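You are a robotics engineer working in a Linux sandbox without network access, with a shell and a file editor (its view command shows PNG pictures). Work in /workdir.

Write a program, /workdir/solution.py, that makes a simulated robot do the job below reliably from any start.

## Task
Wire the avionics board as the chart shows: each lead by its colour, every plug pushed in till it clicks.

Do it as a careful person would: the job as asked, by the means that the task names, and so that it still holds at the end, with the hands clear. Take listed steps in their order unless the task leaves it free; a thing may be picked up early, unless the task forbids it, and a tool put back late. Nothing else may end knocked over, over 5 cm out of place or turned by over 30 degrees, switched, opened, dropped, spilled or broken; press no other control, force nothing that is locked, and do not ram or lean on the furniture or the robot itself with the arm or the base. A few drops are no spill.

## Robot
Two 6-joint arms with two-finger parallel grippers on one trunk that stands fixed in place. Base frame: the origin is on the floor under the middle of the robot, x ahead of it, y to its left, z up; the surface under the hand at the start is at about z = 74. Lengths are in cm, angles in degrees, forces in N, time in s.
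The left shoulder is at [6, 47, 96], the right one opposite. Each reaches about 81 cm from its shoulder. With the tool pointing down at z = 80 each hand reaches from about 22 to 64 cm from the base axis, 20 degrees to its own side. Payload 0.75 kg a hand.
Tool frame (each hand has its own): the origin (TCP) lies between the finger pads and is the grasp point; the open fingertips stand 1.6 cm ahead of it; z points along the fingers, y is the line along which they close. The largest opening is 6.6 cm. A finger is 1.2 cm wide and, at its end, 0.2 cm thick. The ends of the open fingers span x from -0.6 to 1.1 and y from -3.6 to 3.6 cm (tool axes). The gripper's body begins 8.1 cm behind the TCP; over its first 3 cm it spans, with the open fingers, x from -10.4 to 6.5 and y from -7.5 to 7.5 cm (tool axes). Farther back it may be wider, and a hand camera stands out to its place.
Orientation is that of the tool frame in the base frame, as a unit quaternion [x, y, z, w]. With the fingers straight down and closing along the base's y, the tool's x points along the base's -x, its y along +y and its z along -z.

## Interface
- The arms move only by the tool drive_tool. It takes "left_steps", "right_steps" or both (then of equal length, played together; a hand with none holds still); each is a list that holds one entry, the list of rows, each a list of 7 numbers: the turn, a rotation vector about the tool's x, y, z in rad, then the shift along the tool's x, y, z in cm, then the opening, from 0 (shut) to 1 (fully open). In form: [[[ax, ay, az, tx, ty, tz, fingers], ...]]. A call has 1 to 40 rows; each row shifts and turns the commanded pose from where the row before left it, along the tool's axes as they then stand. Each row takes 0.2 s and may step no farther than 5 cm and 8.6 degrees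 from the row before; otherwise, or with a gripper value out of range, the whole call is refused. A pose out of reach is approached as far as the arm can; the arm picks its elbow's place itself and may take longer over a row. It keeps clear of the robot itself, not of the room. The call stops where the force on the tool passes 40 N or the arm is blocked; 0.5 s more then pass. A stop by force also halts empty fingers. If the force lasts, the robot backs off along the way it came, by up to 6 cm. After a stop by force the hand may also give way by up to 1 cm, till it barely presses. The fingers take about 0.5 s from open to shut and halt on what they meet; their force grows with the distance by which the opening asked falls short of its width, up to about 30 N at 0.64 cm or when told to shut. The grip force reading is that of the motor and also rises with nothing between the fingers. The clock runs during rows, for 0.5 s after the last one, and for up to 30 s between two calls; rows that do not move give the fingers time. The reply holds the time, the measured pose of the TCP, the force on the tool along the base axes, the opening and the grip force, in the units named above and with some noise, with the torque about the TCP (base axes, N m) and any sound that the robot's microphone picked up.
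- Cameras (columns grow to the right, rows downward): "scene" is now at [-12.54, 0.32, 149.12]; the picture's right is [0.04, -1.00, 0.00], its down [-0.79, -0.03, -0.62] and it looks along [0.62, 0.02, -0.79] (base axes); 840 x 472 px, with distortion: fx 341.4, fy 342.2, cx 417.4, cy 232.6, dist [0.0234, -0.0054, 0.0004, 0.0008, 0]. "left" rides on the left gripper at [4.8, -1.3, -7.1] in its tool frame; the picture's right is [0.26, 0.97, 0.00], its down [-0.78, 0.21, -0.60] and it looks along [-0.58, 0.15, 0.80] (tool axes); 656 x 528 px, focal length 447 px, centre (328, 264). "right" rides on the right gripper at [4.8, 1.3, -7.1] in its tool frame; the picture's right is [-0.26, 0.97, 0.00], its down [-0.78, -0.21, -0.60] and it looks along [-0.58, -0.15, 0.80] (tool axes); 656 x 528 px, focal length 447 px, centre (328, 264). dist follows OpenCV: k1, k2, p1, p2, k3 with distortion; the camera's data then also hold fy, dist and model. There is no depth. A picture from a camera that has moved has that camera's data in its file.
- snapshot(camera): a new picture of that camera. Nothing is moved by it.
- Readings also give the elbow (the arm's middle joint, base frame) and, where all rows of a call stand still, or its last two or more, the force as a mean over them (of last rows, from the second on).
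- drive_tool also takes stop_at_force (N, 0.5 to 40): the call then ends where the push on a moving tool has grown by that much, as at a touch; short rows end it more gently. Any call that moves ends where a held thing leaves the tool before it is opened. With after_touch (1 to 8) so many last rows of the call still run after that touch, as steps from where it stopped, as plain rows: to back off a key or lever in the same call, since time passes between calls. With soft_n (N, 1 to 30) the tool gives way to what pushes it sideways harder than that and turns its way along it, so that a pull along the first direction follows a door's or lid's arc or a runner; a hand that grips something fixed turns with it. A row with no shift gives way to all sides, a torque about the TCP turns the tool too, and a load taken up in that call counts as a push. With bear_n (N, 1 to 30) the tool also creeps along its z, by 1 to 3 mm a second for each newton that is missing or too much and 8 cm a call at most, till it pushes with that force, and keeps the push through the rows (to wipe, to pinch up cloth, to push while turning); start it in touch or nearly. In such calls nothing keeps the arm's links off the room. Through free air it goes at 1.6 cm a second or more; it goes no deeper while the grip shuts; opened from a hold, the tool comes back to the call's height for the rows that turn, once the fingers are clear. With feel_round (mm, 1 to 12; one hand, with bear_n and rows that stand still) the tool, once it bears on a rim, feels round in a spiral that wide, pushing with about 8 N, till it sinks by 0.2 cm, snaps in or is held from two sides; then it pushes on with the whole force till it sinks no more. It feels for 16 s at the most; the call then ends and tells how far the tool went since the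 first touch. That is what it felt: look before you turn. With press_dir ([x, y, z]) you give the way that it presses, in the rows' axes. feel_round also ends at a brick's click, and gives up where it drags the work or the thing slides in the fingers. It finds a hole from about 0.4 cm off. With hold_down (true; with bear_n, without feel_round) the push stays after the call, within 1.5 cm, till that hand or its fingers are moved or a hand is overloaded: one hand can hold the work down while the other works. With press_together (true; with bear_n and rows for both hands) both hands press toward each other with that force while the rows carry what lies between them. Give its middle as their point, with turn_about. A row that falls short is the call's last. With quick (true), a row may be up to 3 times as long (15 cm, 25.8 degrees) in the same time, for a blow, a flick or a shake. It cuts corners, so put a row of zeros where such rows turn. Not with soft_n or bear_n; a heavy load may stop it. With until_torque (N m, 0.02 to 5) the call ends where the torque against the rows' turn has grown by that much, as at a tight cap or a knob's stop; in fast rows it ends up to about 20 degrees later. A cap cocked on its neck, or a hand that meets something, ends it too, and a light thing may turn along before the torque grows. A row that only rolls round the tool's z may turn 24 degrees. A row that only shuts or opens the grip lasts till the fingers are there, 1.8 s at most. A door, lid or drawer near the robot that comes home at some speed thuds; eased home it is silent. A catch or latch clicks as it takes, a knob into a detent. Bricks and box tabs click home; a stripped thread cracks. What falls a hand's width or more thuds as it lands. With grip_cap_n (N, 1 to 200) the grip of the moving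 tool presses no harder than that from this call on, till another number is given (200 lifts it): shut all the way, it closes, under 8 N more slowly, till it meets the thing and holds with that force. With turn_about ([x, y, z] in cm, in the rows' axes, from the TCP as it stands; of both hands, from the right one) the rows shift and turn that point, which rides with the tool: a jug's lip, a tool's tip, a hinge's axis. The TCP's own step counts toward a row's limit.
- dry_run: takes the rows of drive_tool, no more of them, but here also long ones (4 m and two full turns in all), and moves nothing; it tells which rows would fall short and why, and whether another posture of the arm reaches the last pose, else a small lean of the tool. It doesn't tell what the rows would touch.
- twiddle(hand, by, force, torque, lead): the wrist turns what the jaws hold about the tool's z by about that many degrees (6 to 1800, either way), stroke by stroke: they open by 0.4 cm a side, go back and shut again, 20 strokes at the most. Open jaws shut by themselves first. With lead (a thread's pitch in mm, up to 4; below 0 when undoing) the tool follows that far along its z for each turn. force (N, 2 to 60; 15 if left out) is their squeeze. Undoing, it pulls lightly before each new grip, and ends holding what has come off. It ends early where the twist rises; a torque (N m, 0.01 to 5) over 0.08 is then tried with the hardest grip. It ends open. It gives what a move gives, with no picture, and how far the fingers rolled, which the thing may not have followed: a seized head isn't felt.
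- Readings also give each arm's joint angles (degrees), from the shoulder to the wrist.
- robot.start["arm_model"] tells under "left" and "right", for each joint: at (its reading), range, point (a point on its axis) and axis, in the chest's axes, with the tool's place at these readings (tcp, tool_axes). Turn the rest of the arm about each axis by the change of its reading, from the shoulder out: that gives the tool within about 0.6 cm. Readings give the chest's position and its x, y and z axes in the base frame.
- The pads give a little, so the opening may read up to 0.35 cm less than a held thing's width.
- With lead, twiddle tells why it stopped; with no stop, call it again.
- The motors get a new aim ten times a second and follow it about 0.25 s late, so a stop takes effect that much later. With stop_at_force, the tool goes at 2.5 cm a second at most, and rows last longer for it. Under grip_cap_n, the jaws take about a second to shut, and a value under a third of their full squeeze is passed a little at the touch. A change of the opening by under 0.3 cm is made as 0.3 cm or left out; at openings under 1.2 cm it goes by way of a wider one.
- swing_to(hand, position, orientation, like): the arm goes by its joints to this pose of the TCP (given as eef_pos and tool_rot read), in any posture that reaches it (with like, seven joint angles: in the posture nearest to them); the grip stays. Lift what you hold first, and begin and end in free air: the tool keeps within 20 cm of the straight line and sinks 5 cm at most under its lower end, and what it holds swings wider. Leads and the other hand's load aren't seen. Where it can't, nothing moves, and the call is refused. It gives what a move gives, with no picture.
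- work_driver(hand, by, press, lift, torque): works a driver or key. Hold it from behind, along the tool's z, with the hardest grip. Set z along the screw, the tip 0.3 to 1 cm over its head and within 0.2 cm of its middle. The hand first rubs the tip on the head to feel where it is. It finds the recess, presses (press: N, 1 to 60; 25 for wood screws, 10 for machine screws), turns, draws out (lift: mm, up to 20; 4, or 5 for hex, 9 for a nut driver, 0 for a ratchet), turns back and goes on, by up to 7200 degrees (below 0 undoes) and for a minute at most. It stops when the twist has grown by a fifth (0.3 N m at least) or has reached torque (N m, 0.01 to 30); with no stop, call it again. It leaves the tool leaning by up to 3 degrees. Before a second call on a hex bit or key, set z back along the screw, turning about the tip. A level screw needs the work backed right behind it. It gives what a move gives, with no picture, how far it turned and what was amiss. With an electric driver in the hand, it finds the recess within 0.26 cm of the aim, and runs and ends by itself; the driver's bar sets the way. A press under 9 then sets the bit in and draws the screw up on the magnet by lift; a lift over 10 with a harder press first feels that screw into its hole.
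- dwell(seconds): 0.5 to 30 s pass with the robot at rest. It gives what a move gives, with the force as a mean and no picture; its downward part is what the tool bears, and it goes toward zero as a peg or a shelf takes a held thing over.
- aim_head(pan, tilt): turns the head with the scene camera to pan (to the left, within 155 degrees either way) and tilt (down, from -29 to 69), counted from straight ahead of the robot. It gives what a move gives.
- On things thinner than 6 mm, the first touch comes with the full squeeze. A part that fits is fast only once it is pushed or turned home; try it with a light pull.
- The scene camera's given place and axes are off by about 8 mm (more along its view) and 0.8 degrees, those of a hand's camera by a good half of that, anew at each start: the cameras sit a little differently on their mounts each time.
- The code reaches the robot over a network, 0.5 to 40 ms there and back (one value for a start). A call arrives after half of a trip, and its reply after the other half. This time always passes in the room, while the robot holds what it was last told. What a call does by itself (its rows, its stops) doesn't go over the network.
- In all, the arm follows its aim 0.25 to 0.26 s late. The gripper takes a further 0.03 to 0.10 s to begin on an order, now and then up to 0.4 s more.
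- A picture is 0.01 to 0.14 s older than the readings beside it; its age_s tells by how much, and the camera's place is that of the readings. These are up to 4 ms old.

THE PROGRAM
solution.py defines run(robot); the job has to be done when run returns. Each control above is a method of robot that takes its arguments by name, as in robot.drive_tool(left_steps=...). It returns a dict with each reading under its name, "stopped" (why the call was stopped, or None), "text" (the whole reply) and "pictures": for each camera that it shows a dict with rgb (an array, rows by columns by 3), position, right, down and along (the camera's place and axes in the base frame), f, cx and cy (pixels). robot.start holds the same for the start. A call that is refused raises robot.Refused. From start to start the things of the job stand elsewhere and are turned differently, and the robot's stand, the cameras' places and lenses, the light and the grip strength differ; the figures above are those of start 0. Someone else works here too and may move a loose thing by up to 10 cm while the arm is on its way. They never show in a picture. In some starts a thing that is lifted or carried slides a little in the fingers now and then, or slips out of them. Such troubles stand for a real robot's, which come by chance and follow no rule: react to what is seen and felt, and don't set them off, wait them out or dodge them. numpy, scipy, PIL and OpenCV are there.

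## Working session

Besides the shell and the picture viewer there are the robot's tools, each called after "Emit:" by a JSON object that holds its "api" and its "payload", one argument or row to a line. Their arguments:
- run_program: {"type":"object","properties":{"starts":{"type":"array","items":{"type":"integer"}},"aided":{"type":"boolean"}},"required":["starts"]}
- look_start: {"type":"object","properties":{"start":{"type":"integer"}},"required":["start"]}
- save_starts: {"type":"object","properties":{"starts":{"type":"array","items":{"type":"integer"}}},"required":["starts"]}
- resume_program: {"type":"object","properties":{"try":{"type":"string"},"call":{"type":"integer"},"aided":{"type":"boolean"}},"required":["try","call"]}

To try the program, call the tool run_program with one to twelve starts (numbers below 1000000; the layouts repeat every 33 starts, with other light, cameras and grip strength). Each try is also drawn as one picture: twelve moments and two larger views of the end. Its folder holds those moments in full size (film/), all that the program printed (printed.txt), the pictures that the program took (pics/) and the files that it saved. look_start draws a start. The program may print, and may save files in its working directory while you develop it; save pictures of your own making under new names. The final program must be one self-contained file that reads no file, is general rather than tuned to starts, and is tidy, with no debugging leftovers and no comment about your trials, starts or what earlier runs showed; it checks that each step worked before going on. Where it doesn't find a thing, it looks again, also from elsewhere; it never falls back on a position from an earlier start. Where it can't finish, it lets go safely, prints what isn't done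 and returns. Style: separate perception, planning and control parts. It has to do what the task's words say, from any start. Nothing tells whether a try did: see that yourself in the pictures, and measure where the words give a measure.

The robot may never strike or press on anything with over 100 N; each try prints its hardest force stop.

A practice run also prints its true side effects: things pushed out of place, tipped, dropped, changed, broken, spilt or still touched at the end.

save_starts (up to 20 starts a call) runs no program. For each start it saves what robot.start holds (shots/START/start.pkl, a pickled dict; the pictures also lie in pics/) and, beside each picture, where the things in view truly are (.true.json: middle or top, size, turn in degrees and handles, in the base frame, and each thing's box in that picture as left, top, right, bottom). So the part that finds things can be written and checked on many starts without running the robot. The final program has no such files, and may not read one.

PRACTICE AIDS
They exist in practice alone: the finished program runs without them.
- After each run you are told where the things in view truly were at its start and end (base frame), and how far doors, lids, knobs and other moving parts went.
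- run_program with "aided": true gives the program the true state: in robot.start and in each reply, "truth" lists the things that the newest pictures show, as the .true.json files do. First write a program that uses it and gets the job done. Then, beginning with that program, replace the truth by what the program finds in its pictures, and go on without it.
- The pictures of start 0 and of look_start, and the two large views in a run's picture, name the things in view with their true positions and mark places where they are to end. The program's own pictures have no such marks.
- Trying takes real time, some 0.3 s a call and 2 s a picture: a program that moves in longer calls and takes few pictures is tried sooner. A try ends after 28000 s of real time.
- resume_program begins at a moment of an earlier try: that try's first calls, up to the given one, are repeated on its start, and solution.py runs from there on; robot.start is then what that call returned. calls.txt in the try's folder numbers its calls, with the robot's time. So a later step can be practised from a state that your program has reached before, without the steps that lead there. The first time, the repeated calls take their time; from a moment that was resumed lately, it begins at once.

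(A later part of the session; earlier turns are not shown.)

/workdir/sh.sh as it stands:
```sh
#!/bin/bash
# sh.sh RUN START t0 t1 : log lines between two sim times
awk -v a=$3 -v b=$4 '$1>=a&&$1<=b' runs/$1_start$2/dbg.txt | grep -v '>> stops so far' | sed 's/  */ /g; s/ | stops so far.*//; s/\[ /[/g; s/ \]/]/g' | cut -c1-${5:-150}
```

Emit:
{"api": "run_program", "payload": {
  "starts": [66,67,69,71,73,74,77,78,80,81,87,89],
  "aided": true
}}

```text
start 66: the program ran to its end; ended at 1029 s after 671 calls; force stops 0; side effects: none; picture: runs/032_start66/film.png
truly, at the start (base frame, cm): yellow lead middle [42.9, 22.1, 74.3]; yellow plug middle [30.0, 16.9, 74.6], turned -71.0 degrees; yellow plug middle [56.3, 26.2, 74.6], turned -72.0 degrees; green lead middle [46.7, -30.4, 74.3]; green plug middle [33.2, -26.7, 74.6], turned -101.0 degrees; green plug middle [60.2, -34.2, 74.6], turned -112.0 degrees; orange lead middle [55.7, 34.9, 74.3]; orange plug middle [41.7, 35.9, 74.6], turned -97.0 degrees; orange plug middle [69.4, 32.7, 74.6], turned -97.0 degrees; blue lead middle [43.5, -38.7, 74.3]; blue plug middle [29.6, -39.1, 74.6], turned -86.0 degrees; blue plug middle [57.4, -37.1, 74.6], turned -86.0 degrees; white lead middle [54.5, 24.6, 74.3]; white plug middle [40.8, 24.2, 74.5], turned -90.0 degrees; white plug middle [68.2, 24.1, 74.5], turned -90.0 degrees; red lead middle [54.3, -42.9, 74.3]
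truly, at the end (base frame, cm): yellow lead middle [55.9, 4.9, 83.0]; yellow plug middle [50.3, 0.8, 78.3], turned 151.0 degrees; yellow plug middle [55.3, 11.0, 78.3], turned -91.0 degrees; green lead middle [56.4, -5.2, 81.5]; green plug middle [55.3, -9.0, 78.2], turned -79.0 degrees; green plug middle [50.3, -2.4, 78.3], turned -32.0 degrees; orange lead middle [54.5, -3.3, 79.6]; orange plug middle [50.3, -5.6, 78.3], turned -65.0 degrees; orange plug middle [55.3, 1.0, 78.3], turned 86.0 degrees; blue lead middle [54.5, -14.4, 82.7]; blue plug middle [50.3, -8.8, 78.3], turned -20.0 degrees; blue plug middle [55.3, -19.0, 78.3], turned 155.0 degrees; white lead middle [46.4, 7.8, 82.3]; white plug middle [40.7, 11.0, 78.5], turned -91.0 degrees; white plug middle [46.3, 0.8, 78.5], turned -90.0 degrees; red lead middle [45.7, -3.2, 79.9]

start 67: the program ran to its end; ended at 929 s after 616 calls; force stops 0; side effects: none; picture: runs/032_start67/film.png
truly, at the start (base frame, cm): yellow lead middle [54.0, 28.0, 74.3]; yellow plug middle [40.4, 24.8, 74.6], turned -79.0 degrees; yellow plug middle [67.8, 30.0, 74.6], turned -79.0 degrees; green lead middle [41.9, -28.8, 74.3]; green plug middle [28.2, -26.3, 74.6], turned -98.0 degrees; green plug middle [55.8, -30.2, 74.6], turned -98.0 degrees; orange lead middle [51.0, 40.1, 74.3]; orange plug middle [37.0, 40.1, 74.6], turned -93.0 degrees; orange plug middle [64.9, 38.9, 74.6], turned -93.0 degrees; blue lead middle [46.3, -37.7, 74.3]; blue plug middle [32.4, -36.2, 74.6], turned -94.0 degrees; blue plug middle [60.2, -38.0, 74.6], turned -94.0 degrees; white lead middle [42.8, 20.1, 74.3]; white plug middle [29.1, 20.0, 74.5], turned -92.0 degrees; white plug middle [56.5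, 19.1, 74.5], turned -92.0 degrees; red lead middle [44.6, -45.6, 74.3]
truly, at the end (base frame, cm): yellow lead middle [56.2, 4.7, 82.5]; yellow plug middle [50.3, 0.8, 78.3], turned -138.0 degrees; yellow plug middle [55.3, 11.0, 78.3], turned 112.0 degrees; green lead middle [56.1, -4.3, 81.7]; green plug middle [55.3, -9.0, 78.3], turned -80.0 degrees; green plug middle [50.3, -2.4, 78.2], turned -28.0 degrees; orange lead middle [56.5, -3.6, 81.4]; orange plug middle [55.3, 1.0, 78.3], turned -101.0 degrees; orange plug middle [50.3, -5.6, 78.3], turned 121.0 degrees; blue lead middle [56.3, -13.8, 81.9]; blue plug middle [55.3, -19.0, 78.3], turned -121.0 degrees; blue plug middle [50.3, -8.8, 78.3], turned 28.0 degrees; white lead middle [46.5, 7.9, 82.0]; white plug middle [40.7, 11.0, 78.5], turned -90.0 degrees; white plug middle [46.3, 0.8, 78.5], turned -90.0 degrees; red lead middle [43.3, -1.7, 79.7]

start 69: the program ran to its end; ended at 1583 s after 882 calls; force stops 0; side effects: none; picture: runs/032_start69/film.png
truly, at the start (base frame, cm): yellow lead middle [39.2, 27.9, 74.3]; yellow plug middle [25.2, 28.2, 74.6], turned -94.0 degrees; yellow plug middle [53.1, 26.7, 74.6], turned -93.0 degrees; green lead middle [37.0, -27.1, 74.3]; green plug middle [23.1, -25.8, 74.6], turned -93.0 degrees; green plug middle [50.9, -27.4, 74.6], turned -93.0 degrees; orange lead middle [48.3, 38.6, 74.3]; orange plug middle [34.4, 37.8, 74.6], turned -89.0 degrees; orange plug middle [62.3, 38.3, 74.6], turned -89.0 degrees; blue lead middle [37.9, -39.8, 74.3]; blue plug middle [24.0, -39.7, 74.6], turned -90.0 degrees; blue plug middle [51.4, -36.8, 74.6], turned -75.0 degrees; white lead middle [39.8, 22.9, 74.3]; white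 plug middle [26.0, 23.2, 74.5], turned -94.0 degrees; white plug middle [53.4, 21.5, 74.5], turned -94.0 degrees; red lead middle [50.9, -40.1, 74.3]
truly, at the end (base frame, cm): yellow lead middle [51.2, 5.4, 83.0]; yellow plug middle [50.3, 11.0, 78.3], turned -93.0 degrees; yellow plug middle [45.3, 0.8, 78.3], turned 132.0 degrees; green lead middle [45.1, -7.3, 79.8]; green plug middle [50.3, -9.0, 78.3], turned 37.0 degrees; green plug middle [45.3, -2.4, 78.3], turned -122.0 degrees; orange lead middle [51.2, -3.9, 81.1]; orange plug middle [50.3, 1.0, 78.3], turned -101.0 degrees; orange plug middle [45.3, -5.6, 78.3], turned 107.0 degrees; blue lead middle [51.2, -13.7, 81.8]; blue plug middle [50.3, -19.0, 78.3], turned -120.0 degrees; blue plug middle [45.3, -8.8, 78.3], turned 26.0 degrees; white lead middle [41.4, 6.1, 80.7]; white plug middle [41.3, 0.8, 78.5], turned -90.0 degrees; white plug middle [35.7, 11.0, 78.5], turned -90.0 degrees; red lead middle [39.4, -1.5, 81.4]

start 71: the program ran to its end; ended at 1113 s after 696 calls; force stops 0; side effects: none; picture: runs/032_start71/film.png
truly, at the start (base frame, cm): yellow lead middle [42.9, 27.8, 74.3]; yellow plug middle [29.0, 27.3, 74.6], turned -90.0 degrees; yellow plug middle [56.9, 27.2, 74.6], turned -90.0 degrees; green lead middle [44.8, -31.8, 74.3]; green plug middle [30.9, -31.1, 74.6], turned -90.0 degrees; green plug middle [58.8, -31.2, 74.6], turned -90.0 degrees; orange lead middle [56.9, 39.2, 74.3]; orange plug middle [43.3, 42.2, 74.6], turned -105.0 degrees; orange plug middle [70.2, 35.1, 74.6], turned -105.0 degrees; blue lead middle [48.5, -38.9, 74.3]; blue plug middle [34.6, -38.4, 74.6], turned -90.0 degrees; blue plug middle [62.5, -38.4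, 74.6], turned -90.0 degrees; white lead middle [42.6, 20.6, 74.3]; white plug middle [29.2, 17.9, 74.5], turned -81.0 degrees; white plug middle [56.3, 22.2, 74.5], turned -81.0 degrees; red lead middle [52.5, -44.2, 74.3]
truly, at the end (base frame, cm): yellow lead middle [56.2, 5.1, 83.1]; yellow plug middle [55.3, 11.0, 78.3], turned -91.0 degrees; yellow plug middle [50.3, 0.8, 78.3], turned 133.0 degrees; green lead middle [56.5, -5.2, 81.7]; green plug middle [55.3, -9.0, 78.3], turned -81.0 degrees; green plug middle [50.3, -2.4, 78.3], turned -20.0 degrees; orange lead middle [56.3, -2.4, 81.1]; orange plug middle [55.3, 1.0, 78.2], turned -101.0 degrees; orange plug middle [50.3, -5.5, 78.3], turned -132.0 degrees; blue lead middle [56.4, -13.9, 81.3]; blue plug middle [55.3, -19.0, 78.3], turned -121.0 degrees; blue plug middle [50.3, -8.8, 78.3], turned 180.0 degrees; white lead middle [46.0, 6.1, 84.2]; white plug middle [40.6, 11.0, 78.5], turned 90.0 degrees; white plug middle [46.2, 0.8, 78.5], turned 89.0 degrees; red lead middle [43.5, -3.4, 81.1]

start 73: the program ran to its end; ended at 1171 s after 695 calls; force stops 0; side effects: none; picture: runs/032_start73/film.png
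truly, at the start (base frame, cm): yellow lead middle [38.8, 20.7, 74.3]; yellow plug middle [24.9, 19.9, 74.6], turned -89.0 degrees; yellow plug middle [52.8, 20.4, 74.6], turned -89.0 degrees; green lead middle [49.4, -37.5, 74.3]; green plug middle [35.5, -37.3, 74.6], turned -88.0 degrees; green plug middle [63.4, -36.5, 74.6], turned -88.0 degrees; orange lead middle [49.6, 33.2, 74.3]; orange plug middle [36.0, 30.1, 74.6], turned -80.0 degrees; orange plug middle [63.4, 35.2, 74.6], turned -80.0 degrees; blue lead middle [40.0, -45.6, 74.3]; blue plug middle [26.1, -45.1, 74.6], turned -90.0 degrees; blue plug middle [54.0, -45.0, 74.6], turned -90.0 degrees; white lead middle [41.0, 15.0, 74.3]; white plug middle [27.5, 12.6, 74.5], turned -82.0 degrees; white plug middle [54.7, 16.4, 74.5], turned -82.0 degrees; red lead middle [48.7, -50.1, 74.3]
truly, at the end (base frame, cm): yellow lead middle [51.4, 0.3, 83.1]; yellow plug middle [45.3, -4.2, 78.3], turned -47.0 degrees; yellow plug middle [50.3, 6.0, 78.3], turned -128.0 degrees; green lead middle [51.5, -10.0, 82.0]; green plug middle [50.3, -14.0, 78.3], turned -80.0 degrees; green plug middle [45.3, -7.4, 78.3], turned -23.0 degrees; orange lead middle [51.4, -8.9, 82.0]; orange plug middle [50.3, -4.0, 78.3], turned -110.0 degrees; orange plug middle [45.3, -10.6, 78.3], turned 101.0 degrees; blue lead middle [50.1, -19.9, 81.4]; blue plug middle [45.3, -13.8, 78.3], turned -20.0 degrees; blue plug middle [50.3, -24.0, 78.3], turned 68.0 degrees; white lead middle [41.8, 2.1, 83.2]; white plug middle [41.3, -4.2, 78.5], turned -89.0 degrees; white plug middle [35.7, 6.0, 78.5], turned 90.0 degrees; red lead middle [41.0, -9.2, 79.7]

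start 74: the program ran to its end; ended at 1072 s after 667 calls; force stops 0; side effects: none; picture: runs/032_start74/film.png
truly, at the start (base frame, cm): yellow lead middle [38.3, 25.2, 74.3]; yellow plug middle [24.4, 23.8, 74.6], turned -86.0 degrees; yellow plug middle [52.3, 25.5, 74.6], turned -86.0 degrees; green lead middle [43.6, -33.7, 74.3]; green plug middle [30.4, -29.4, 74.6], turned -105.0 degrees; green plug middle [57.2, -36.9, 74.6], turned -106.0 degrees; orange lead middle [45.4, 37.3, 74.3]; orange plug middle [31.9, 40.1, 74.6], turned -99.0 degrees; orange plug middle [58.2, 32.0, 74.6], turned -109.0 degrees; blue lead middle [34.8, -39.5, 74.3]; blue plug middle [20.8, -38.9, 74.6], turned -90.0 degrees; blue plug middle [48.7, -38.9, 74.6], turned -90.0 degrees; white lead middle [46.0, 19.9, 74.3]; white plug middle [32.3, 20.1, 74.5], turned -93.0 degrees; white plug middle [59.6, 18.6, 74.5], turned -93.0 degrees; red lead middle [42.4, -46.0, 74.3]
truly, at the end (base frame, cm): yellow lead middle [46.2, 4.9, 82.9]; yellow plug middle [45.3, 11.0, 78.3], turned -100.0 degrees; yellow plug middle [40.3, 0.8, 78.3], turned 126.0 degrees; green lead middle [41.9, -5.0, 80.3]; green plug middle [40.3, -2.4, 78.3], turned 144.0 degrees; green plug middle [45.3, -9.0, 78.3], turned 74.0 degrees; orange lead middle [46.3, -2.8, 81.0]; orange plug middle [45.3, 1.0, 78.3], turned -99.0 degrees; orange plug middle [40.3, -5.6, 78.3], turned -147.0 degrees; blue lead middle [46.2, -13.8, 82.0]; blue plug middle [45.3, -19.0, 78.3], turned -121.0 degrees; blue plug middle [40.3, -8.8, 78.3], turned 26.0 degrees; white lead middle [35.9, 7.1, 81.5]; white plug middle [30.7, 11.0, 78.5], turned 89.0 degrees; white plug middle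 [36.3, 0.8, 78.6], turned -89.0 degrees; red lead middle [34.3, -3.4, 85.5]

start 77: the program ran to its end; ended at 912 s after 608 calls; force stops 0; side effects: none; picture: runs/032_start77/film.png
truly, at the start (base frame, cm): yellow lead middle [42.5, 24.3, 74.3]; yellow plug middle [28.6, 22.6, 74.6], turned -85.0 degrees; yellow plug middle [56.4, 24.9, 74.6], turned -86.0 degrees; green lead middle [41.8, -28.7, 74.3]; green plug middle [28.5, -25.1, 74.6], turned -107.0 degrees; green plug middle [55.6, -30.2, 74.6], turned -102.0 degrees; orange lead middle [52.3, 24.2, 74.3]; orange plug middle [39.0, 20.0, 74.6], turned -75.0 degrees; orange plug middle [65.9, 27.4, 74.6], turned -74.0 degrees; blue lead middle [42.3, -37.8, 74.3]; blue plug middle [28.5, -35.4, 74.6], turned -98.0 degrees; blue plug middle [56.2, -39.1, 74.6], turned -98.0 degrees; white lead middle [43.8, 19.1, 74.3]; white plug middle [31.0, 14.9, 74.5], turned -61.0 degrees; white plug middle [57.3, 20.1, 74.5], turned -83.0 degrees; red lead middle [51.3, -47.6, 74.3]
truly, at the end (base frame, cm): yellow lead middle [56.1, 4.7, 80.6]; yellow plug middle [55.3, 11.0, 78.3], turned -91.0 degrees; yellow plug middle [50.3, 0.8, 78.3], turned 143.0 degrees; green lead middle [56.4, -4.5, 82.3]; green plug middle [55.3, -9.0, 78.2], turned -80.0 degrees; green plug middle [50.3, -2.4, 78.3], turned 36.0 degrees; orange lead middle [55.1, -4.9, 81.6]; orange plug middle [55.3, 1.0, 78.3], turned 112.0 degrees; orange plug middle [50.3, -5.6, 78.3], turned 105.0 degrees; blue lead middle [56.2, -13.9, 81.8]; blue plug middle [55.3, -19.0, 78.3], turned -119.0 degrees; blue plug middle [50.3, -8.8, 78.3], turned 16.0 degrees; white lead middle [46.2, 8.0, 81.9]; white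 plug middle [40.7, 11.0, 78.5], turned -90.0 degrees; white plug middle [46.3, 0.8, 78.5], turned -91.0 degrees; red lead middle [46.2, -4.1, 79.7]

start 78: the program ran to its end; ended at 1103 s after 716 calls; force stops 2, the hardest at 45 N; side effects: none; picture: runs/032_start78/film.png
truly, at the start (base frame, cm): yellow lead middle [37.3, 10.8, 74.3]; yellow plug middle [24.3, 6.0, 74.6], turned -75.0 degrees; yellow plug middle [50.8, 14.6, 74.6], turned -72.0 degrees; green lead middle [41.5, -41.9, 74.4]; green plug middle [28.5, -37.9, 74.6], turned -115.0 degrees; green plug middle [55.2, -41.2, 74.6], turned -86.0 degrees; orange lead middle [50.7, 29.7, 74.3]; orange plug middle [37.3, 33.4, 74.6], turned -108.0 degrees; orange plug middle [63.9, 24.9, 74.6], turned -108.0 degrees; blue lead middle [47.9, -51.3, 74.3]; blue plug middle [33.9, -51.4, 74.6], turned -87.0 degrees; blue plug middle [61.8, -50.1, 74.6], turned -87.0 degrees; white lead middle [44.7, 11.4, 74.3]; white plug middle [31.1, 12.7, 74.5], turned -105.0 degrees; white plug middle [58.4, 11.3, 74.5], turned -84.0 degrees; red lead middle [49.4, -43.1, 74.3]
truly, at the end (base frame, cm): yellow lead middle [50.6, -5.6, 83.6]; yellow plug middle [45.3, -9.2, 78.3], turned -126.0 degrees; yellow plug middle [50.3, 1.0, 78.3], turned 80.0 degrees; green lead middle [51.4, -14.5, 81.9]; green plug middle [50.3, -19.0, 78.3], turned -80.0 degrees; green plug middle [45.3, -12.4, 78.3], turned 8.0 degrees; orange lead middle [49.9, -14.2, 79.8]; orange plug middle [50.3, -9.0, 78.3], turned -128.0 degrees; orange plug middle [45.3, -15.6, 78.3], turned 102.0 degrees; blue lead middle [49.2, -25.8, 81.6]; blue plug middle [45.3, -18.8, 78.3], turned 73.0 degrees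; blue plug middle [50.3, -29.0, 78.3], turned 171.0 degrees; white lead middle [40.7, -3.1, 84.7]; white plug middle [35.7, 1.0, 78.5], turned -90.0 degrees; white plug middle [41.3, -9.2, 78.5], turned 90.0 degrees; red lead middle [41.0, -13.5, 79.9]

start 80: the program ran to its end; ended at 1664 s after 992 calls; force stops 0; side effects: av blue lead a on the floor; picture: runs/032_start80/film.png
truly, at the start (base frame, cm): yellow lead middle [41.7, 18.5, 74.3]; yellow plug middle [28.0, 21.3, 74.6], turned -104.0 degrees; yellow plug middle [55.1, 14.7, 74.6], turned -104.0 degrees; green lead middle [48.2, -36.9, 74.3]; green plug middle [34.8, -33.1, 74.6], turned -104.0 degrees; green plug middle [61.8, -39.9, 74.6], turned -109.0 degrees; orange lead middle [47.9, 31.8, 74.3]; orange plug middle [34.0, 32.1, 74.6], turned -94.0 degrees; orange plug middle [61.8, 30.4, 74.6], turned -94.0 degrees; blue lead middle [41.9, -46.3, 74.3]; blue plug middle [27.9, -45.8, 74.6], turned -90.0 degrees; blue plug middle [55.8, -45.7, 74.6], turned -90.0 degrees; white lead middle [50.0, 20.8, 74.3]; white plug middle [36.5, 18.5, 74.5], turned -82.0 degrees; white plug middle [63.6, 22.0, 74.5], turned -83.0 degrees; red lead middle [50.5, -49.6, 74.3]
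truly, at the end (base frame, cm): yellow lead middle [50.6, -1.3, 83.2]; yellow plug middle [50.3, 6.0, 78.3], turned 143.0 degrees; yellow plug middle [45.3, -4.2, 78.3], turned 91.0 degrees; green lead middle [51.6, -10.0, 82.2]; green plug middle [50.3, -14.0, 78.3], turned -79.0 degrees; green plug middle [45.3, -7.4, 78.3], turned -24.0 degrees; orange lead middle [51.4, -8.9, 82.2]; orange plug middle [50.3, -4.0, 78.2], turned -111.0 degrees; orange plug middle [45.3, -10.6, 78.3], turned 105.0 degrees; white lead middle [40.1, 0.7, 85.2]; white plug middle [41.3, -4.2, 78.5], turned -89.0 degrees; white plug middle [35.7, 6.0, 78.5], turned 90.0 degrees; red lead middle [40.1, -7.3, 80.0]; red plug middle [41.3, -7.3, 78.5], turned -1.0 degrees; red plug middle [35.0, -11.6, 78.5], turned -45.0 degrees; black lead middle [40.9, -7.6, 84.7]

start 81: the program ran to its end; ended at 1446 s after 894 calls; force stops 0; side effects: av orange lead a on the floor; av orange lead b on the floor; picture: runs/032_start81/film.png
truly, at the start (base frame, cm): yellow lead middle [52.0, 29.6, 74.4]; yellow plug middle [38.4, 27.0, 74.6], turned -75.0 degrees; yellow plug middle [65.9, 29.6, 74.6], turned -90.0 degrees; green lead middle [43.9, -26.5, 74.3]; green plug middle [30.4, -22.8, 74.6], turned -108.0 degrees; green plug middle [57.7, -28.9, 74.6], turned -103.0 degrees; orange lead middle [49.1, 36.6, 74.3]; orange plug middle [35.2, 37.9, 74.6], turned -98.0 degrees; orange plug middle [62.9, 34.1, 74.6], turned -98.0 degrees; blue lead middle [49.4, -33.7, 74.3]; blue plug middle [35.6, -32.2, 74.6], turned -94.0 degrees; blue plug middle [63.4, -34.0, 74.6], turned -94.0 degrees; white lead middle [46.0, 19.7, 74.3]; white plug middle [32.4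, 18.3, 74.5], turned -86.0 degrees; white plug middle [59.7, 20.0, 74.5], turned -86.0 degrees; red lead middle [48.5, -47.8, 74.3]
truly, at the end (base frame, cm): yellow lead middle [56.2, 5.3, 82.6]; yellow plug middle [50.3, 0.8, 78.3], turned -135.0 degrees; yellow plug middle [55.3, 11.0, 78.4], turned -152.0 degrees; green lead middle [55.8, -3.2, 82.1]; green plug middle [55.3, -9.0, 78.3], turned 0.0 degrees; green plug middle [50.3, -2.4, 78.3], turned 29.0 degrees; blue lead middle [56.2, -14.0, 81.9]; blue plug middle [55.3, -19.0, 78.3], turned -101.0 degrees; blue plug middle [50.3, -8.8, 78.3], turned 4.0 degrees; white lead middle [46.4, 7.2, 83.9]; white plug middle [40.7, 11.0, 78.5], turned -90.0 degrees; white plug middle [46.3, 0.8, 78.5], turned 91.0 degrees; red lead middle [46.2, -4.2, 80.2]; red plug middle [46.3, -2.4, 78.5], turned -92.0 degrees; red plug middle [39.9, -6.6, 78.5], turned -43.0 degrees; black lead middle [45.1, -3.2, 85.3]

start 87: the program ran to its end; ended at 1243 s after 725 calls; force stops 0; side effects: av green lead a on the floor; av green lead b on the floor; av blue lead a on the floor; av blue lead b on the floor; av red lead a on the floor; av red lead b on the floor; picture: runs/032_start87/film.png
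truly, at the start (base frame, cm): yellow lead middle [47.6, 24.8, 74.3]; yellow plug middle [33.7, 26.4, 74.6], turned -99.0 degrees; yellow plug middle [61.3, 22.1, 74.6], turned -99.0 degrees; green lead middle [46.5, -29.8, 74.3]; green plug middle [32.6, -30.3, 74.6], turned -86.0 degrees; green plug middle [60.4, -28.2, 74.6], turned -86.0 degrees; orange lead middle [54.3, 39.9, 74.3]; orange plug middle [40.4, 40.3, 74.6], turned -94.0 degrees; orange plug middle [68.2, 38.4, 74.6], turned -94.0 degrees; blue lead middle [46.5, -39.5, 74.3]; blue plug middle [32.6, -38.3, 74.6], turned -93.0 degrees; blue plug middle [60.5, -39.5, 74.6], turned -93.0 degrees; white lead middle [53.8, 21.0, 74.3]; white plug middle [40.2, 19.6, 74.5], turned -86.0 degrees; white plug middle [67.6, 21.3, 74.5], turned -87.0 degrees; red lead middle [48.9, -45.7, 74.3]
truly, at the end (base frame, cm): yellow lead middle [56.1, 5.8, 81.6]; yellow plug middle [55.3, 11.0, 78.3], turned -90.0 degrees; yellow plug middle [50.3, 0.8, 78.2], turned -139.0 degrees; orange lead middle [56.2, -3.9, 80.8]; orange plug middle [55.3, 1.0, 78.3], turned -110.0 degrees; orange plug middle [50.3, -5.6, 78.3], turned 122.0 degrees; white lead middle [46.3, 7.9, 82.1]; white plug middle [40.7, 11.0, 78.5], turned -90.0 degrees; white plug middle [46.3, 0.8, 78.5], turned -91.0 degrees; black lead middle [43.6, -6.8, 80.1]; black plug middle [46.3, -5.7, 78.5], turned -169.0 degrees; black plug middle [39.9, -1.4, 78.5], turned 125.0 degrees; purple lead middle [48.6, -13.0, 88.0]; purple plug middle [46.3, -8.8, 78.5], turned -90.0 degrees; purple plug middle [46.4, -13.2, 87.6], turned 105.0 degrees; wiring chart middle [77.0, -17.3, 87.3], turned -85.0 degrees

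start 89: the program ran to its end; ended at 1231 s after 679 calls; force stops 0; side effects: none; picture: runs/032_start89/film.png
truly, at the start (base frame, cm): yellow lead middle [50.8, 21.8, 74.3]; yellow plug middle [36.8, 22.4, 74.6], turned -95.0 degrees; yellow plug middle [64.6, 20.1, 74.6], turned -95.0 degrees; green lead middle [53.8, -32.4, 74.3]; green plug middle [40.3, -35.8, 74.6], turned -72.0 degrees; green plug middle [67.1, -28.0, 74.6], turned -71.0 degrees; orange lead middle [49.2, 35.3, 74.3]; orange plug middle [35.3, 33.3, 74.6], turned -84.0 degrees; orange plug middle [63.1, 36.1, 74.6], turned -84.0 degrees; blue lead middle [53.2, -42.6, 74.3]; blue plug middle [39.4, -44.6, 74.6], turned -80.0 degrees; blue plug middle [66.8, -39.5, 74.6], turned -80.0 degrees; white lead middle [44.2, 16.2, 74.3]; white plug middle [30.8, 13.1, 74.5], turned -79.0 degrees; white plug middle [57.7, 18.2, 74.5], turned -79.0 degrees; red lead middle [42.6, -49.4, 74.3]
truly, at the end (base frame, cm): yellow lead middle [55.9, -0.8, 82.5]; yellow plug middle [55.3, 6.0, 78.3], turned 168.0 degrees; yellow plug middle [50.3, -4.2, 78.3], turned 106.0 degrees; green lead middle [56.5, -10.2, 81.9]; green plug middle [55.3, -14.0, 78.3], turned -80.0 degrees; green plug middle [50.3, -7.4, 78.3], turned -37.0 degrees; orange lead middle [56.3, -9.1, 81.7]; orange plug middle [55.3, -4.0, 78.3], turned -121.0 degrees; orange plug middle [50.3, -10.6, 78.3], turned 101.0 degrees; blue lead middle [53.5, -19.4, 82.4]; blue plug middle [50.3, -13.8, 78.3], turned -20.0 degrees; blue plug middle [55.3, -24.0, 78.3], turned -161.0 degrees; white lead middle [42.4, -0.4, 79.4]; white plug middle [46.3, -4.2, 78.5], turned 91.0 degrees; white plug middle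 [40.7, 6.0, 78.5], turned 90.0 degrees; red lead middle [46.0, -8.4, 80.5]
```

```bash
cd /workdir; for s in 66 67 69 71 73 74 77 78 80 81 87 89; do echo "== $s"; grep -h "DROP\|!!\|UNFIN\|Error\|LAY_DOWN\|UNPLUG\|thud" runs/032_start$s/dbg.txt | cut -c1-130 | sed 's/  */ /g' | head -24; done
```

```text
== 66
 0 c0 DROPS {'orange': 'hang', 'purple': 'hoist'}
 70 c45 DROP hang orange left [ 42.18 8.81 113.06]
 71 c46 >> heard: thud, thud
 78 c51 !! orange lead: the lead has slipped from the left hand
 259 c174 LAY_DOWN orange
 361 c256 LAY_DOWN green
 452 c313 LAY_DOWN black
 548 c378 LAY_DOWN yellow
 668 c451 LAY_DOWN blue
 746 c503 LAY_DOWN white
 777 c519 DROP hoist purple right [ 58.71 -30.71 113.06]
 778 c520 >> heard: thud, thud
 785 c525 !! purple lead: the lead has slipped from the right hand
 928 c600 LAY_DOWN purple
 1018 c662 LAY_DOWN red
 1029 c671 UNFINISHED []
== 67
 0 c0 DROPS {'yellow': 'hang', 'purple': 'hoist'}
 117 c81 LAY_DOWN orange
 196 c137 LAY_DOWN green
 227 c154 DROP hang yellow left [ 41.63 9.19 113.09]
 228 c155 >> heard: thud, thud
 234 c160 !! yellow lead: the lead has slipped from the left hand
 390 c266 LAY_DOWN yellow
 472 c321 LAY_DOWN blue
 562 c380 LAY_DOWN white
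 592 c395 DROP hoist purple right [ 56.53 -29.37 113.21]
 593 c396 >> heard: thud, thud
 600 c401 !! purple lead: the lead has slipped from the right hand
 742 c478 LAY_DOWN purple
 828 c539 LAY_DOWN red
 918 c607 LAY_DOWN black
 929 c616 UNFINISHED []
== 69
 0 c0 DROPS {'purple': 'hang', 'green': 'hoist'}
 127 c85 LAY_DOWN orange
 152 c100 DROP hoist green right [ 40.7 -26.86 112.88]
 153 c101 >> heard: thud, thud
 160 c106 !! green lead: the lead has slipped from the right hand
 320 c208 LAY_DOWN green
 400 c261 LAY_DOWN yellow
 494 c322 LAY_DOWN blue
 583 c378 LAY_DOWN white
 615 c394 DROP hang purple right [ 34.6 -8.85 113.35]
 616 c395 >> heard: thud, thud
 623 c400 !! purple lead: the lead has slipped from the right hand
 712 c440 !! purple lead: the lead lies out of reach
 800 c479 !! purple lead: the lead lies out of reach
 884 c518 !! purple lead: the lead lies out of reach
 967 c557 !! purple lead: the lead lies out of reach
 972 c560 LAY_DOWN purple
 1059 c623 LAY_DOWN red
 1141 c681 LAY_DOWN black
 1216 c714 !! purple lead: the lead lies out of reach
 1297 c753 !! purple lead: the lead lies out of reach
 1380 c792 !! purple lead: the lead lies out of reach
 1467 c831 !! purple lead: the lead lies out of reach
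 1564 c870 !! purple lead: the lead lies out of reach
== 71
 0 c0 DROPS {'red': 'hang', 'white': 'hoist'}
 133 c89 LAY_DOWN black
 218 c151 LAY_DOWN orange
 301 c208 LAY_DOWN green
 385 c265 LAY_DOWN yellow
 470 c322 LAY_DOWN blue
 504 c338 DROP hoist white left [ 39.83 20.07 113.37]
 505 c339 >> heard: thud, thud
 514 c344 !! white lead: the lead has slipped from the left hand
 625 c411 LAY_DOWN white
 674 c437 !! purple lead: a move was stopped: stopped in row 10 (right hand): the held thing left the tool; the commanded pose is
 809 c500 LAY_DOWN purple
 846 c520 DROP hang red right [ 44.09 -13. 112.45]
 846 c521 >> heard: thud
 854 c526 !! red lead: the lead has slipped from the right hand
 912 c562 !! red lead: the left fingers closed to 0.67 cm
 1002 c618 !! red lead: the plug has shifted in the fingers
 1005 c620 UNPLUG red SERVO V plug
 1100 c685 LAY_DOWN red
 1113 c696 UNFINISHED []
== 73
 0 c0 DROPS {'purple': 'hang', 'yellow': 'hoist'}
 119 c81 LAY_DOWN orange
 203 c145 LAY_DOWN green
 230 c160 DROP hoist yellow left [ 42.21 20.25 113.03]
 231 c161 >> heard: thud, thud
 238 c166 !! yellow lead: the lead has slipped from the left hand
 348 c233 LAY_DOWN yellow
 467 c305 LAY_DOWN blue
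 558 c361 LAY_DOWN white
 591 c377 DROP hang purple right [ 34.6 -12.53 113.22]
 592 c378 >> heard: thud, thud
 600 c383 !! purple lead: the lead has slipped from the right hand
 882 c505 !! purple lead: the right fingers closed to 0.00 cm
 957 c544 LAY_DOWN purple
 1041 c602 LAY_DOWN red
 1160 c686 LAY_DOWN black
 1171 c695 UNFINISHED []
== 74
 0 c0 DROPS {'green': 'hang', 'black': 'hoist'}
 78 c45 DROP hoist black left [ 50.56 37.66 112.91]
 79 c46 >> heard: thud, thud
 86 c51 !! black lead: the lead has slipped from the left hand
 188 c117 LAY_DOWN black
 266 c171 LAY_DOWN orange
 298 c187 DROP hang green right [ 32.29 -13.16 112.78]
 298 c188 >> heard: thud, thud
 306 c193 !! green lead: the lead has slipped from the right hand
 383 c234 !! green lead: the lead lies out of reach
 572 c344 LAY_DOWN green
 658 c399 LAY_DOWN yellow
 745 c457 LAY_DOWN blue
 869 c540 LAY_DOWN white
 974 c600 LAY_DOWN purple
 1060 c658 LAY_DOWN red
 1072 c667 UNFINISHED []
== 77
 0 c0 DROPS {'orange': 'hang', 'black': 'hoist'}
 128 c87 LAY_DOWN yellow
 156 c103 DROP hang orange left [ 41.88 8.68 113.01]
 157 c104 >> heard: thud, thud
 164 c109 !! orange lead: the lead has slipped from the left hand
 265 c179 LAY_DOWN orange
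 350 c239 LAY_DOWN green
 438 c300 LAY_DOWN blue
 532 c362 LAY_DOWN white
 656 c433 LAY_DOWN purple
 743 c490 LAY_DOWN red
 772 c506 DROP hoist black left [ 48.67 34.89 112.77]
 773 c507 >> heard: thud, thud
 780 c512 !! black lead: the lead has slipped from the left hand
 900 c598 LAY_DOWN black
 912 c608 UNFINISHED []
== 78
 0 c0 DROPS {'black': 'hang', 'blue': 'hoist'}
 129 c89 LAY_DOWN orange
 201 c143 !! green lead: a push was stopped: stopped in row 3 (left hand): the force on the tool passed its limit at 40 N (the re
 212 c154 !! green lead: the plug has shifted in the fingers
 277 c199 LAY_DOWN green
 374 c261 LAY_DOWN yellow
 401 c276 DROP hoist blue right [ 51.46 -50.42 112.8 ]
 402 c277 >> heard: thud, thud
 409 c282 !! blue lead: the lead has slipped from the right hand
 544 c368 LAY_DOWN blue
 641 c429 LAY_DOWN white
 784 c510 LAY_DOWN purple
 872 c569 LAY_DOWN red
 902 c585 DROP hang black left [ 32.83 -0.76 113.15]
 904 c586 >> heard: thud, thud
 912 c591 !! black lead: the lead has slipped from the left hand
 1008 c656 !! black lead: a push was stopped: stopped in row 3 (right hand): the force on the tool passed its limit at 45 N (the r
 1014 c663 !! black lead: the plug has shifted in the fingers
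 1098 c710 LAY_DOWN black
 1103 c716 UNFINISHED []
== 80
 0 c0 DROPS {'blue': 'hang', 'yellow': 'hoist'}
 123 c82 LAY_DOWN orange
 211 c144 LAY_DOWN green
 237 c159 DROP hoist yellow left [ 44.93 16.88 113.13]
 239 c160 >> heard: thud, thud
 245 c165 !! yellow lead: the lead has slipped from the left hand
 356 c244 !! yellow lead: the plug doesn't go into AILERON
 372 c259 !! yellow lead: the plug has shifted in the fingers
 373 c260 UNPLUG yellow CH1 plug
 470 c330 LAY_DOWN yellow
 517 c360 DROP hang blue right [ 34.71 -12.45 113.05]
 518 c361 >> heard: thud
 520 c363 >> heard: thud, thud, thud
 526 c366 !! blue lead: the lead has slipped from the right hand
 600 c406 !! blue lead: the lead is not to be seen
 675 c446 !! blue lead: the lead is not to be seen
 751 c486 !! blue lead: the lead is not to be seen
 821 c525 !! blue lead: the lead is not to be seen
 828 c529 LAY_DOWN blue
 928 c589 LAY_DOWN white
 1045 c664 LAY_DOWN purple
 1130 c723 LAY_DOWN red
 1221 c787 LAY_DOWN black
 1300 c820 !! blue lead: the lead is not to be seen
== 81
 0 c0 DROPS {'green': 'hang', 'orange': 'hoist'}
 67 c44 DROP hoist orange left [ 51.76 35.75 112.6 ]
 69 c45 >> heard: thud, thud
 76 c50 !! orange lead: the lead has slipped from the left hand
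 101 c63 !! orange lead: the plug isn't where it was
 104 c65 >> heard: thud, thud
 176 c104 !! orange lead: the lead is not to be seen
 251 c143 !! orange lead: the lead is not to be seen
 326 c182 !! orange lead: the lead is not to be seen
 332 c185 LAY_DOWN orange
 366 c205 DROP hang green right [ 43.73 -12.87 113.03]
 367 c206 >> heard: thud, thud
 374 c211 !! green lead: the lead has slipped from the right hand
 477 c283 LAY_DOWN green
 578 c354 LAY_DOWN yellow
 675 c424 LAY_DOWN blue
 786 c493 LAY_DOWN white
 913 c574 LAY_DOWN purple
 1000 c631 LAY_DOWN red
 1087 c693 LAY_DOWN black
 1149 c726 !! orange lead: the lead is not to be seen
 1220 c765 !! orange lead: the lead is not to be seen
 1290 c804 !! orange lead: the lead is not to be seen
 1360 c843 !! orange lead: the lead is not to be seen
== 87
 0 c0 DROPS {'blue': 'hang', 'green': 'hoist'}
 124 c90 LAY_DOWN orange
 151 c106 DROP hoist green right [ 49.93 -29.71 112.96]
 151 c107 >> heard: thud, thud
 159 c112 !! green lead: the lead has slipped from the right hand
 180 c125 !! green lead: the plug isn't where it was
 208 c140 >> heard: thud, thud
 275 c189 LAY_DOWN black
 292 c196 !! green lead: the plug isn't where it was
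 368 c237 !! green lead: the lead is not to be seen
 442 c276 !! green lead: the lead is not to be seen
 459 c286 >> heard: thud, thud, thud, thud
 511 c315 !! green lead: the lead is not to be seen
 581 c354 !! green lead: the lead is not to be seen
 586 c357 LAY_DOWN green
 667 c418 LAY_DOWN yellow
 728 c451 !! blue lead: the lead is not to be seen
 804 c490 !! blue lead: the lead is not to be seen
 895 c529 !! blue lead: the lead is not to be seen
 980 c568 !! blue lead: the lead is not to be seen
 1059 c607 !! blue lead: the lead is not to be seen
 1063 c610 LAY_DOWN blue
 1159 c676 LAY_DOWN white
 if time.time() - T0 > D.get('limit', 6000): raise TimeoutError('real time is up')
== 89
 0 c0 DROPS {'white': 'hang', 'yellow': 'hoist'}
 122 c84 LAY_DOWN orange
 206 c143 LAY_DOWN green
 320 c220 LAY_DOWN black
 347 c236 DROP hoist yellow left [ 53.94 20.36 113.02]
 348 c237 >> heard: thud, thud
 355 c242 !! yellow lead: the lead has slipped from the left hand
 455 c306 LAY_DOWN yellow
 565 c374 LAY_DOWN blue
 599 c390 DROP hang white left [ 38.8 4.62 113.17]
 600 c391 >> heard: thud, thud
 606 c396 !! white lead: the lead has slipped from the left hand
 750 c454 !! white lead: the hanging plug is not to be seen
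 815 c466 !! white lead: the hanging plug is not to be seen
 875 c478 !! white lead: the hanging plug is not to be seen
 1022 c549 LAY_DOWN white
 1140 c620 LAY_DOWN purple
 1225 c673 LAY_DOWN red
 1231 c679 UNFINISHED []
```

```bash
cd /workdir; ./sh.sh 032 78 160 215 170; echo; ./sh.sh 032 78 985 1016 170
```

```text
 165 c108 pic 33 mark 0.99 at [40.58 -11.97 91.78] moved [0.91 -0.41 -0.19] tilt 1 err [0.79 -0.07 -0.17] 3
 166 c110 pic 34 mark 1.00 at [40.55 -11.78 91.76] moved [0.87 -0.22 -0.22] tilt 1 err [0.75 0.12 -0.19] 3
 166 c110 TAKE_HANGING green left plug
 169 c113 pic 35 mark 1.00 at [40.6 -11.87 91.81] moved [0.05 -0.09 0.05] tilt 4 err [0.81 0.02 -0.14] 3
 171 c115 pic 36 mark 0.99 at [40.54 -11.75 91.88] moved [-0.06 0.12 0.07] tilt 5 err [0.75 0.14 -0.07] 3
 174 c119 closed left 1.06 grip [-0.08 -0.01 0.96] slant 50 az -77 
 174 c120 pic 37 mark 0.99 at [40.31 -11.7 91.92] moved [-0.01 0.09 -0.04] tilt 5 err [0.72 0.18 -0.03] 3
 174 c120 hold left True [0. 0.01 0.91] slant 50 gap 1.06
 174 c120 PLAN green
 174 c120 plan 6.7 left CH2 {'left': 'plug', 'right': 'plug'}
 174 c120 PLUG_IN green left CH2
 180 c123 pic 38 mark 0.96 at [46.05 -12.22 80.98] moved [-0.01 0.02 -0.01] tilt 1 err [0.74 0.19 0.03] 1
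 180 c123 hold left True [0.02 0.01 0.9] slant 51 gap 1.06
 180 c123 pic 38 left sockets 1 shift [-0.01 -0.01 0.]
 184 c127 settled 4 [-0.12 0.05 -0.3] az -40 q [60. 60. 55. -44. 25. 54.]
 185 c128 press [-0. -0. -6.] tip [0.01 0.07 -0.06] F [-1. 2. 5.] gap 1.06
 186 c129 press [-0. -0. -11.] tip [0.1 0. -0.16] F [5. -6. 8.] gap 1.06
 187 c130 press [0. 0. 5.] tip [0.21 -0.08 0.23] F [1. -2. -0.] gap 1.06
 192 c135 settled 3 [-0.05 0.05 -0.01] az -40 q [60. 60. 54. -42. 26. 52.]
 193 c136 press [-0. -0. -6.] tip [0.19 -0.13 -0.44] F [-2. 3. 7.] gap 1.06
 194 c137 press [-0. -0. -11.] tip [0.21 -0.16 -0.78] F [-5. 7. 15.] gap 1.06
 195 c138 press [0. 0. -12.] tip [0.3 -0.22 -0.84] F [-10. 16. 20.] gap 1.06
 196 c139 press [-7. 11. -15.] tip [0.36 -0.22 -0.85] F [-6. 10. 26.] gap 1.06
 198 c140 press [-12. 12. -20.] tip [0.35 -0.19 -0.9] F [-3. 5. 29.] gap 1.06
 199 c141 press [-12. 12. -20.] tip [0.34 -0.18 -0.9] F [-4. 8. 30.] gap 1.06
 200 c142 press [-12. 12. -22.] tip [0.37 -0.12 -0.98] F [-5. 10. 30.] gap 1.06
 201 c143 >> stopped in row 3 (left hand): the force on the tool passed its limit at 40 N (the readings are from after the stop); the commanded pose is now the measured o
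 201 c143 press [-12. 12. -22.] tip [0.2 -0.11 -1.74] F [-2. 2. 2.] gap 1.06
 201 c143 !! green lead: a push was stopped: stopped in row 3 (left hand): the force on the tool passed its limit at 40 N (the readings are from after the stop); the comm
 202 c144 press [0. 0. 5.] tip [0.15 -0.11 -1.73] F [6. -10. -4.] gap 1.06
 204 c145 press [0. 0. 10.] tip [0.13 -0.08 -1.66] F [3. -4. -5.] gap 1.06
 205 c146 press [0. 0. 15.] tip [0.14 -0.09 -1.65] F [2. -8. -8.] gap 1.06
 206 c147 press [0. 0. 18.] tip [0.17 -0.14 -1.26] F [-1. 1. -3.] gap 1.06
 207 c148 press [0. 0. 18.] tip [0.32 -0.38 -1.24] F [3. -10. -2.] gap 1.06
 208 c149 press [0. 0. 22.] tip [0.36 -0.35 -1.03] F [3. -8. -6.] gap 1.06
 210 c150 press [0. 0. 26.] tip [0.6 -0.72 0.32] F [7. -12. -5.] gap 1.06
 212 c154 pic 39 mark 1.00 at [45.99 -12.03 81.34] moved [-0.05 0.05 0.56] tilt 6 err [0.77 0.19 -0.01] 7
 212 c154 hold left True [-0.37 0. 0.51] slant 57 gap 1.06
 212 c154 pic 39 left sockets 1 shift [0.01 0. 0.01]
 212 c154 !! green lead: the plug has shifted in the fingers
 212 c154 RECOVER green
 212 c154 PLAN green
 212 c154 plan 32.6 left CH2 {'left': 'plug', 'right': 'plug'}
 212 c154 RELEASE_END green left

 987 c637 pic 153 NO black expected [41.98 -15.28 80.37]
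 987 c637 hold right False [-0. -0.01 0.71] slant 48 gap 1.06
 987 c637 pic 153 right sockets 1 shift [0.04 0.06 0.06]
 988 c639 pic 154 NO black expected [41.55 -14.25 81.12]
 988 c639 hold right False [-0. -0.01 0.71] slant 48 gap 1.06
 991 c641 pic 155 NO black expected [42.17 -16.39 81.5]
 991 c641 hold right False [-0. -0.01 0.71] slant 48 gap 1.06
 992 c643 pic 156 mark 0.94 at [41.81 -15.38 84.69] moved [-0.03 -0.02 -0.01] tilt 1 
 992 c643 hold right True [0.02 -0.01 0.69] slant 49 gap 1.06
 995 c645 settled 1 [0.02 -0.12 -0.01] az 10 q [55. 30. 119. -104. 35. 137.]
 996 c646 press [-0. -0. -6.] tip [0.09 -0.03 -0.27] F [-4. -4. 7.] gap 1.06
 997 c647 press [-0. -0. -11.] tip [0.19 -0.01 -0.51] F [-3. -4. 14.] gap 1.06
 998 c648 press [0. 0. -12.] tip [0.28 0.01 -0.61] F [-8. -6. 19.] gap 1.06
 999 c649 press [-5. -4. -15.] tip [0.31 0. -0.63] F [-6. -4. 22.] gap 1.06
 1001 c650 press [-10. -7. -20.] tip [0.31 -0.03 -0.64] F [0. 0. 26.] gap 1.06
 1002 c651 press [-10. -7. -20.] tip [0.29 -0.04 -0.69] F [-1. 0. 25.] gap 1.06
 1003 c652 press [-10. -7. -22.] tip [0.26 0.01 -0.98] F [2. 4. 19.] gap 1.1
 1004 c653 press [-10. -7. -22.] tip [0.16 -0.07 -1.15] F [2. 1. 22.] gap 1.06
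 1005 c654 press [-10. -7. -22.] tip [0.18 -0.07 -1.16] F [-6. -3. 34.] gap 1.06
 1006 c655 press [-12. -8. -22.] tip [0.27 0. -1.15] F [0. 0. 29.] gap 1.06
 1008 c656 >> stopped in row 3 (right hand): the force on the tool passed its limit at 45 N (the readings are from after the stop); the commanded pose is now the measured
 1008 c656 press [-12. -8. -26.] tip [0.2 0.02 -1.16] F [3. 1. -3.] gap 1.06
 1008 c656 !! black lead: a push was stopped: stopped in row 3 (right hand): the force on the tool passed its limit at 45 N (the readings are from after the stop); the co
 1009 c657 press [0. 0. 5.] tip [0.19 -0.02 -1.1] F [4. 4. -12.] gap 1.06
 1010 c658 press [0. 0. 10.] tip [0.2 0.02 -1.02] F [2. 2. -12.] gap 1.06
 1011 c659 press [0. 0. 15.] tip [0.69 0.5 0.45] F [-0. -1. -3.] gap 1.06
 1014 c663 pic 157 mark 0.86 at [41.6 -15.26 80.85] moved [-0.09 -0.02 0.39] tilt 5 
 1014 c663 hold right True [-0.22 0. 0.38] slant 55 gap 1.06
 1014 c663 pic 157 right sockets 1 shift [-0.11 -0.03 -0.05]
 1014 c663 !! black lead: the plug has shifted in the fingers
 1014 c663 RECOVER black
 1014 c663 PLAN black
 1014 c663 plan 29.8 right LOGIC V {'right': 'plug', 'left': 'plug'}
 1014 c663 RELEASE_END black right
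```

```bash
cd /workdir; ./sh.sh 032 80 325 374 170; echo; ./sh.sh 032 71 975 1006 170
```

```text
 327 c219 PLUG_IN yellow left AILERON
 333 c222 pic 61 mark 0.87 at [50.4 5.73 80.75] moved [0.01 -0. -0.03] tilt 1 err [0.1 -0.06 -0.] 2
 333 c222 hold left True [-0.17 0. 1.51] slant 49 gap 1.04
 333 c222 pic 61 left sockets 1 shift [-0.02 0.03 -0.03]
 335 c225 settled 3 [-0.03 0.03 -0.05] az -10 q [53. 43. 87. -73. 33. 101.]
 336 c226 press [-0. -0. -6.] tip [0.11 -0.05 -0.03] F [-2. 4. 10.] gap 1.07
 338 c227 press [-0. -0. -11.] tip [0.31 -0.09 -0.08] F [-1. 1. 13.] gap 1.04
 341 c231 settled 2 [0.09 -0.04 -0.03] az -10 q [53. 43. 88. -74. 33. 102.]
 342 c232 press [-0. -0. -6.] tip [-0.01 0.08 -0.08] F [-2. 2. 8.] gap 1.04
 344 c233 press [-0. -0. -11.] tip [0.05 0.07 -0.12] F [-0. 1. 12.] gap 1.04
 345 c234 press [0. 0. 5.] tip [0.26 0.03 0.51] F [2. -3. -2.] gap 1.04
 349 c238 settled 2 [0.02 -0.06 0.09] az -10 q [53. 43. 87. -73. 33. 101.]
 350 c239 press [-0. -0. -6.] tip [0.23 -0.17 -0.14] F [-2. 2. 9.] gap 1.07
 351 c240 press [-0. -0. -11.] tip [0.6 -0.2 -0.27] F [-0. 2. 12.] gap 1.07
 352 c241 press [0. 0. -12.] tip [0.79 -0.21 -0.39] F [0. 1. 14.] gap 1.07
 354 c242 press [0. 0. -15.] tip [0.97 -0.24 -0.51] F [3. -1. 15.] gap 1.04
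 355 c243 press [0. 0. -20.] tip [1.02 -0.24 -0.58] F [4. -2. 18.] gap 1.07
 356 c244 press [0. -0. -20.] tip [1.08 -0.24 -0.65] F [5. -2. 18.] gap 1.07
 356 c244 !! yellow lead: the plug doesn't go into AILERON
 358 c246 press [0. 0. 5.] tip [1.25 -0.32 -0.29] F [2. -2. -3.] gap 1.04
 360 c247 press [0. 0. 10.] tip [1.51 -0.5 0.99] F [1. -1. -3.] gap 1.04
 363 c251 pic 62 NO yellow expected [50.24 5.89 80.74]
 363 c251 hold left False [-0.17 0. 1.51] slant 49 gap 1.04
 363 c251 pic 62 left sockets 1 shift [0. 0.02 -0.]
 365 c253 pic 63 NO yellow expected [50.64 6.9 81.6]
 365 c253 hold left False [-0.17 0. 1.51] slant 49 gap 1.04
 367 c255 pic 64 NO yellow expected [50.06 4.81 81.6]
 367 c255 hold left False [-0.17 0. 1.51] slant 49 gap 1.04
 369 c257 pic 65 NO yellow expected [50.34 6.28 84.92]
 369 c257 hold left False [-0.17 0. 1.51] slant 49 gap 1.04
 372 c259 pic 66 mark 0.79 at [50.27 5.73 89.01] moved [0.1 -0.02 0.18] tilt 26 err [0.16 -0.14 -0.02] 36
 372 c259 hold left True [-0.42 -0.01 1.54] slant 74 gap 1.04
 372 c259 !! yellow lead: the plug has shifted in the fingers
 372 c259 RECOVER yellow
 373 c260 UNPLUG yellow CH1 plug

 981 c603 pic 156 mark 0.94 at [46.72 -2.06 80.13] moved [-0.03 0.02 -0.] tilt 1 
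 981 c603 hold right True [0.51 0.01 1.01] slant 51 gap 1.06
 981 c603 pic 156 right sockets 1 shift [-0.01 -0.01 -0.01]
 982 c605 settled 2 [0.04 -0.05 -0.02] az -9 q [63. 55. 66. -62. 59. 109.]
 984 c606 press [-0. -0. -6.] tip [0.03 -0.05 -0.33] F [-2. -3. 6.] gap 1.06
 985 c607 press [-0. -0. -11.] tip [0.05 -0.01 -0.6] F [-4. -4. 13.] gap 1.06
 986 c608 >> heard: snap
 986 c608 press [0. 0. -12.] tip [0.06 -0.01 -1.09] F [-2. -1. 12.] gap 1.06
 994 c613 PLUG_IN red left 6 V
 1000 c616 pic 157 NO red expected [40.63 -6.11 80.65]
 1000 c616 hold left False [0.07 -0. 1.11] slant 50 gap 1.03
 1000 c616 pic 157 left sockets 1 shift [0.01 0.01 0.02]
 1002 c618 pic 158 mark 0.92 at [40.15 -4.88 80.97] moved [-0.59 0.19 0.22] tilt 24 
 1002 c618 hold left True [0.27 -0.01 0.56] slant 73 gap 1.03
 1002 c618 !! red lead: the plug has shifted in the fingers
 1002 c618 RECOVER red
 1005 c620 UNPLUG red SERVO V plug
```

```bash
cd /workdir; for f in runs/0{16,17,18,19,20,21,22,23,24,25,32}_start*/dbg.txt; do [ -f $f ] && awk -v f=${f:5:11} '/RESULT/{n++} /DROP h/{d=$1} /TAKE_FROM|PASS_LOOSE|TAKE_HANG|PLUG_IN|RELEASE_END|UNPLUG/{ph=$3" "$5" "$6} /!!.*(slipped|held thing)/{ if ($1-d>15) print f, $1, ph, "|", substr($0,index($0,"!!"),75)}' $f; done; cat runs/0{16,17,18,19,20,21,22,23,24,25,32}_start*/dbg.txt 2>/dev/null | grep -c RESULT; ls -d runs/0{16,17,18,19,20,21,22,23,24,25,32}_start* 2>/dev/null | wc -l
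```

```text
016_start1/ 799 PLUG_IN right TILT | !! purple lead: the lead has slipped from the right hand
017_start0/ 710 PLUG_IN right TILT | !! purple lead: the lead has slipped from the right hand
018_start0/ 589 PLUG_IN right RADIO | !! white lead: a move was stopped: stopped in row 14 (right hand): the held
025_start39 736 PLUG_IN right SERVO | !! red lead: a move was stopped: stopped in row 3 (right hand): the held th
032_start71 674 PLUG_IN right TILT | !! purple lead: a move was stopped: stopped in row 10 (right hand): the hel
567
77
```

```bash
cd /workdir; for s in 66 67 69 71 73 74 77 78 80 81 87 89; do echo -n "$s: "; tail -2 runs/032_start$s/dbg.txt | tr '\n' ' ' | cut -c1-120; echo; done; ./sh.sh 032 69 620 715 150 | head -30; ./sh.sh 032 69 1560 1600 150
```

```text
66:  1029 c671 UNFINISHED []  1029 c671 real 2534.842629432678 

67:   929 c616 UNFINISHED []   929 c616 real 2219.422912120819 

69:  1583 c882 UNFINISHED ['purple']  1583 c882 real 3287.7842450141907 

71:  1113 c696 UNFINISHED []  1113 c696 real 2616.905273914337 

73:  1171 c695 UNFINISHED []  1171 c695 real 2850.278295993805 

74:  1072 c667 UNFINISHED []  1072 c667 real 2657.817391872406 

77:   912 c608 UNFINISHED []   912 c608 real 2150.8657038211823 

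78:  1103 c716 UNFINISHED []  1103 c716 real 2596.1973719596863 

80:  1664 c992 UNFINISHED ['blue']  1664 c992 real 4815.095528841019 

81:  1446 c894 UNFINISHED ['orange']  1446 c894 real 3109.3356199264526 

87:   1243 c725 real 6004.61959862709 

89:  1231 c679 UNFINISHED []  1231 c679 real 2824.549413919449 

 620 c399 pic 111 scene
 623 c400 !! purple lead: the lead has slipped from the right hand
 623 c400 RECOVER purple
 670 c422 pic 120 lying ([42.8, -12.8], 24, np.float64(0.88), 1.38)
 693 c432 pic 125 lying ([42.6, -12.7], 25, np.float64(0.73), 1.54)
 707 c438 pic 128 lying ([43.0, -12.5], 28, np.float64(0.78), 1.35)
 712 c440 !! purple lead: the lead lies out of reach
 712 c440 RECOVER purple
 1564 c870 !! purple lead: the lead lies out of reach
 1564 c870 RECOVER purple
 1572 c873 LAY_DOWN purple
 1572 c873 RESULT purple False
 1572 c874 pic 301 scene
 1572 c874 LOOK_OVER purple
 1572 c874 RECOVER purple
 1583 c882 UNFINISHED ['purple']
 1583 c882 real 3287.7842450141907
```

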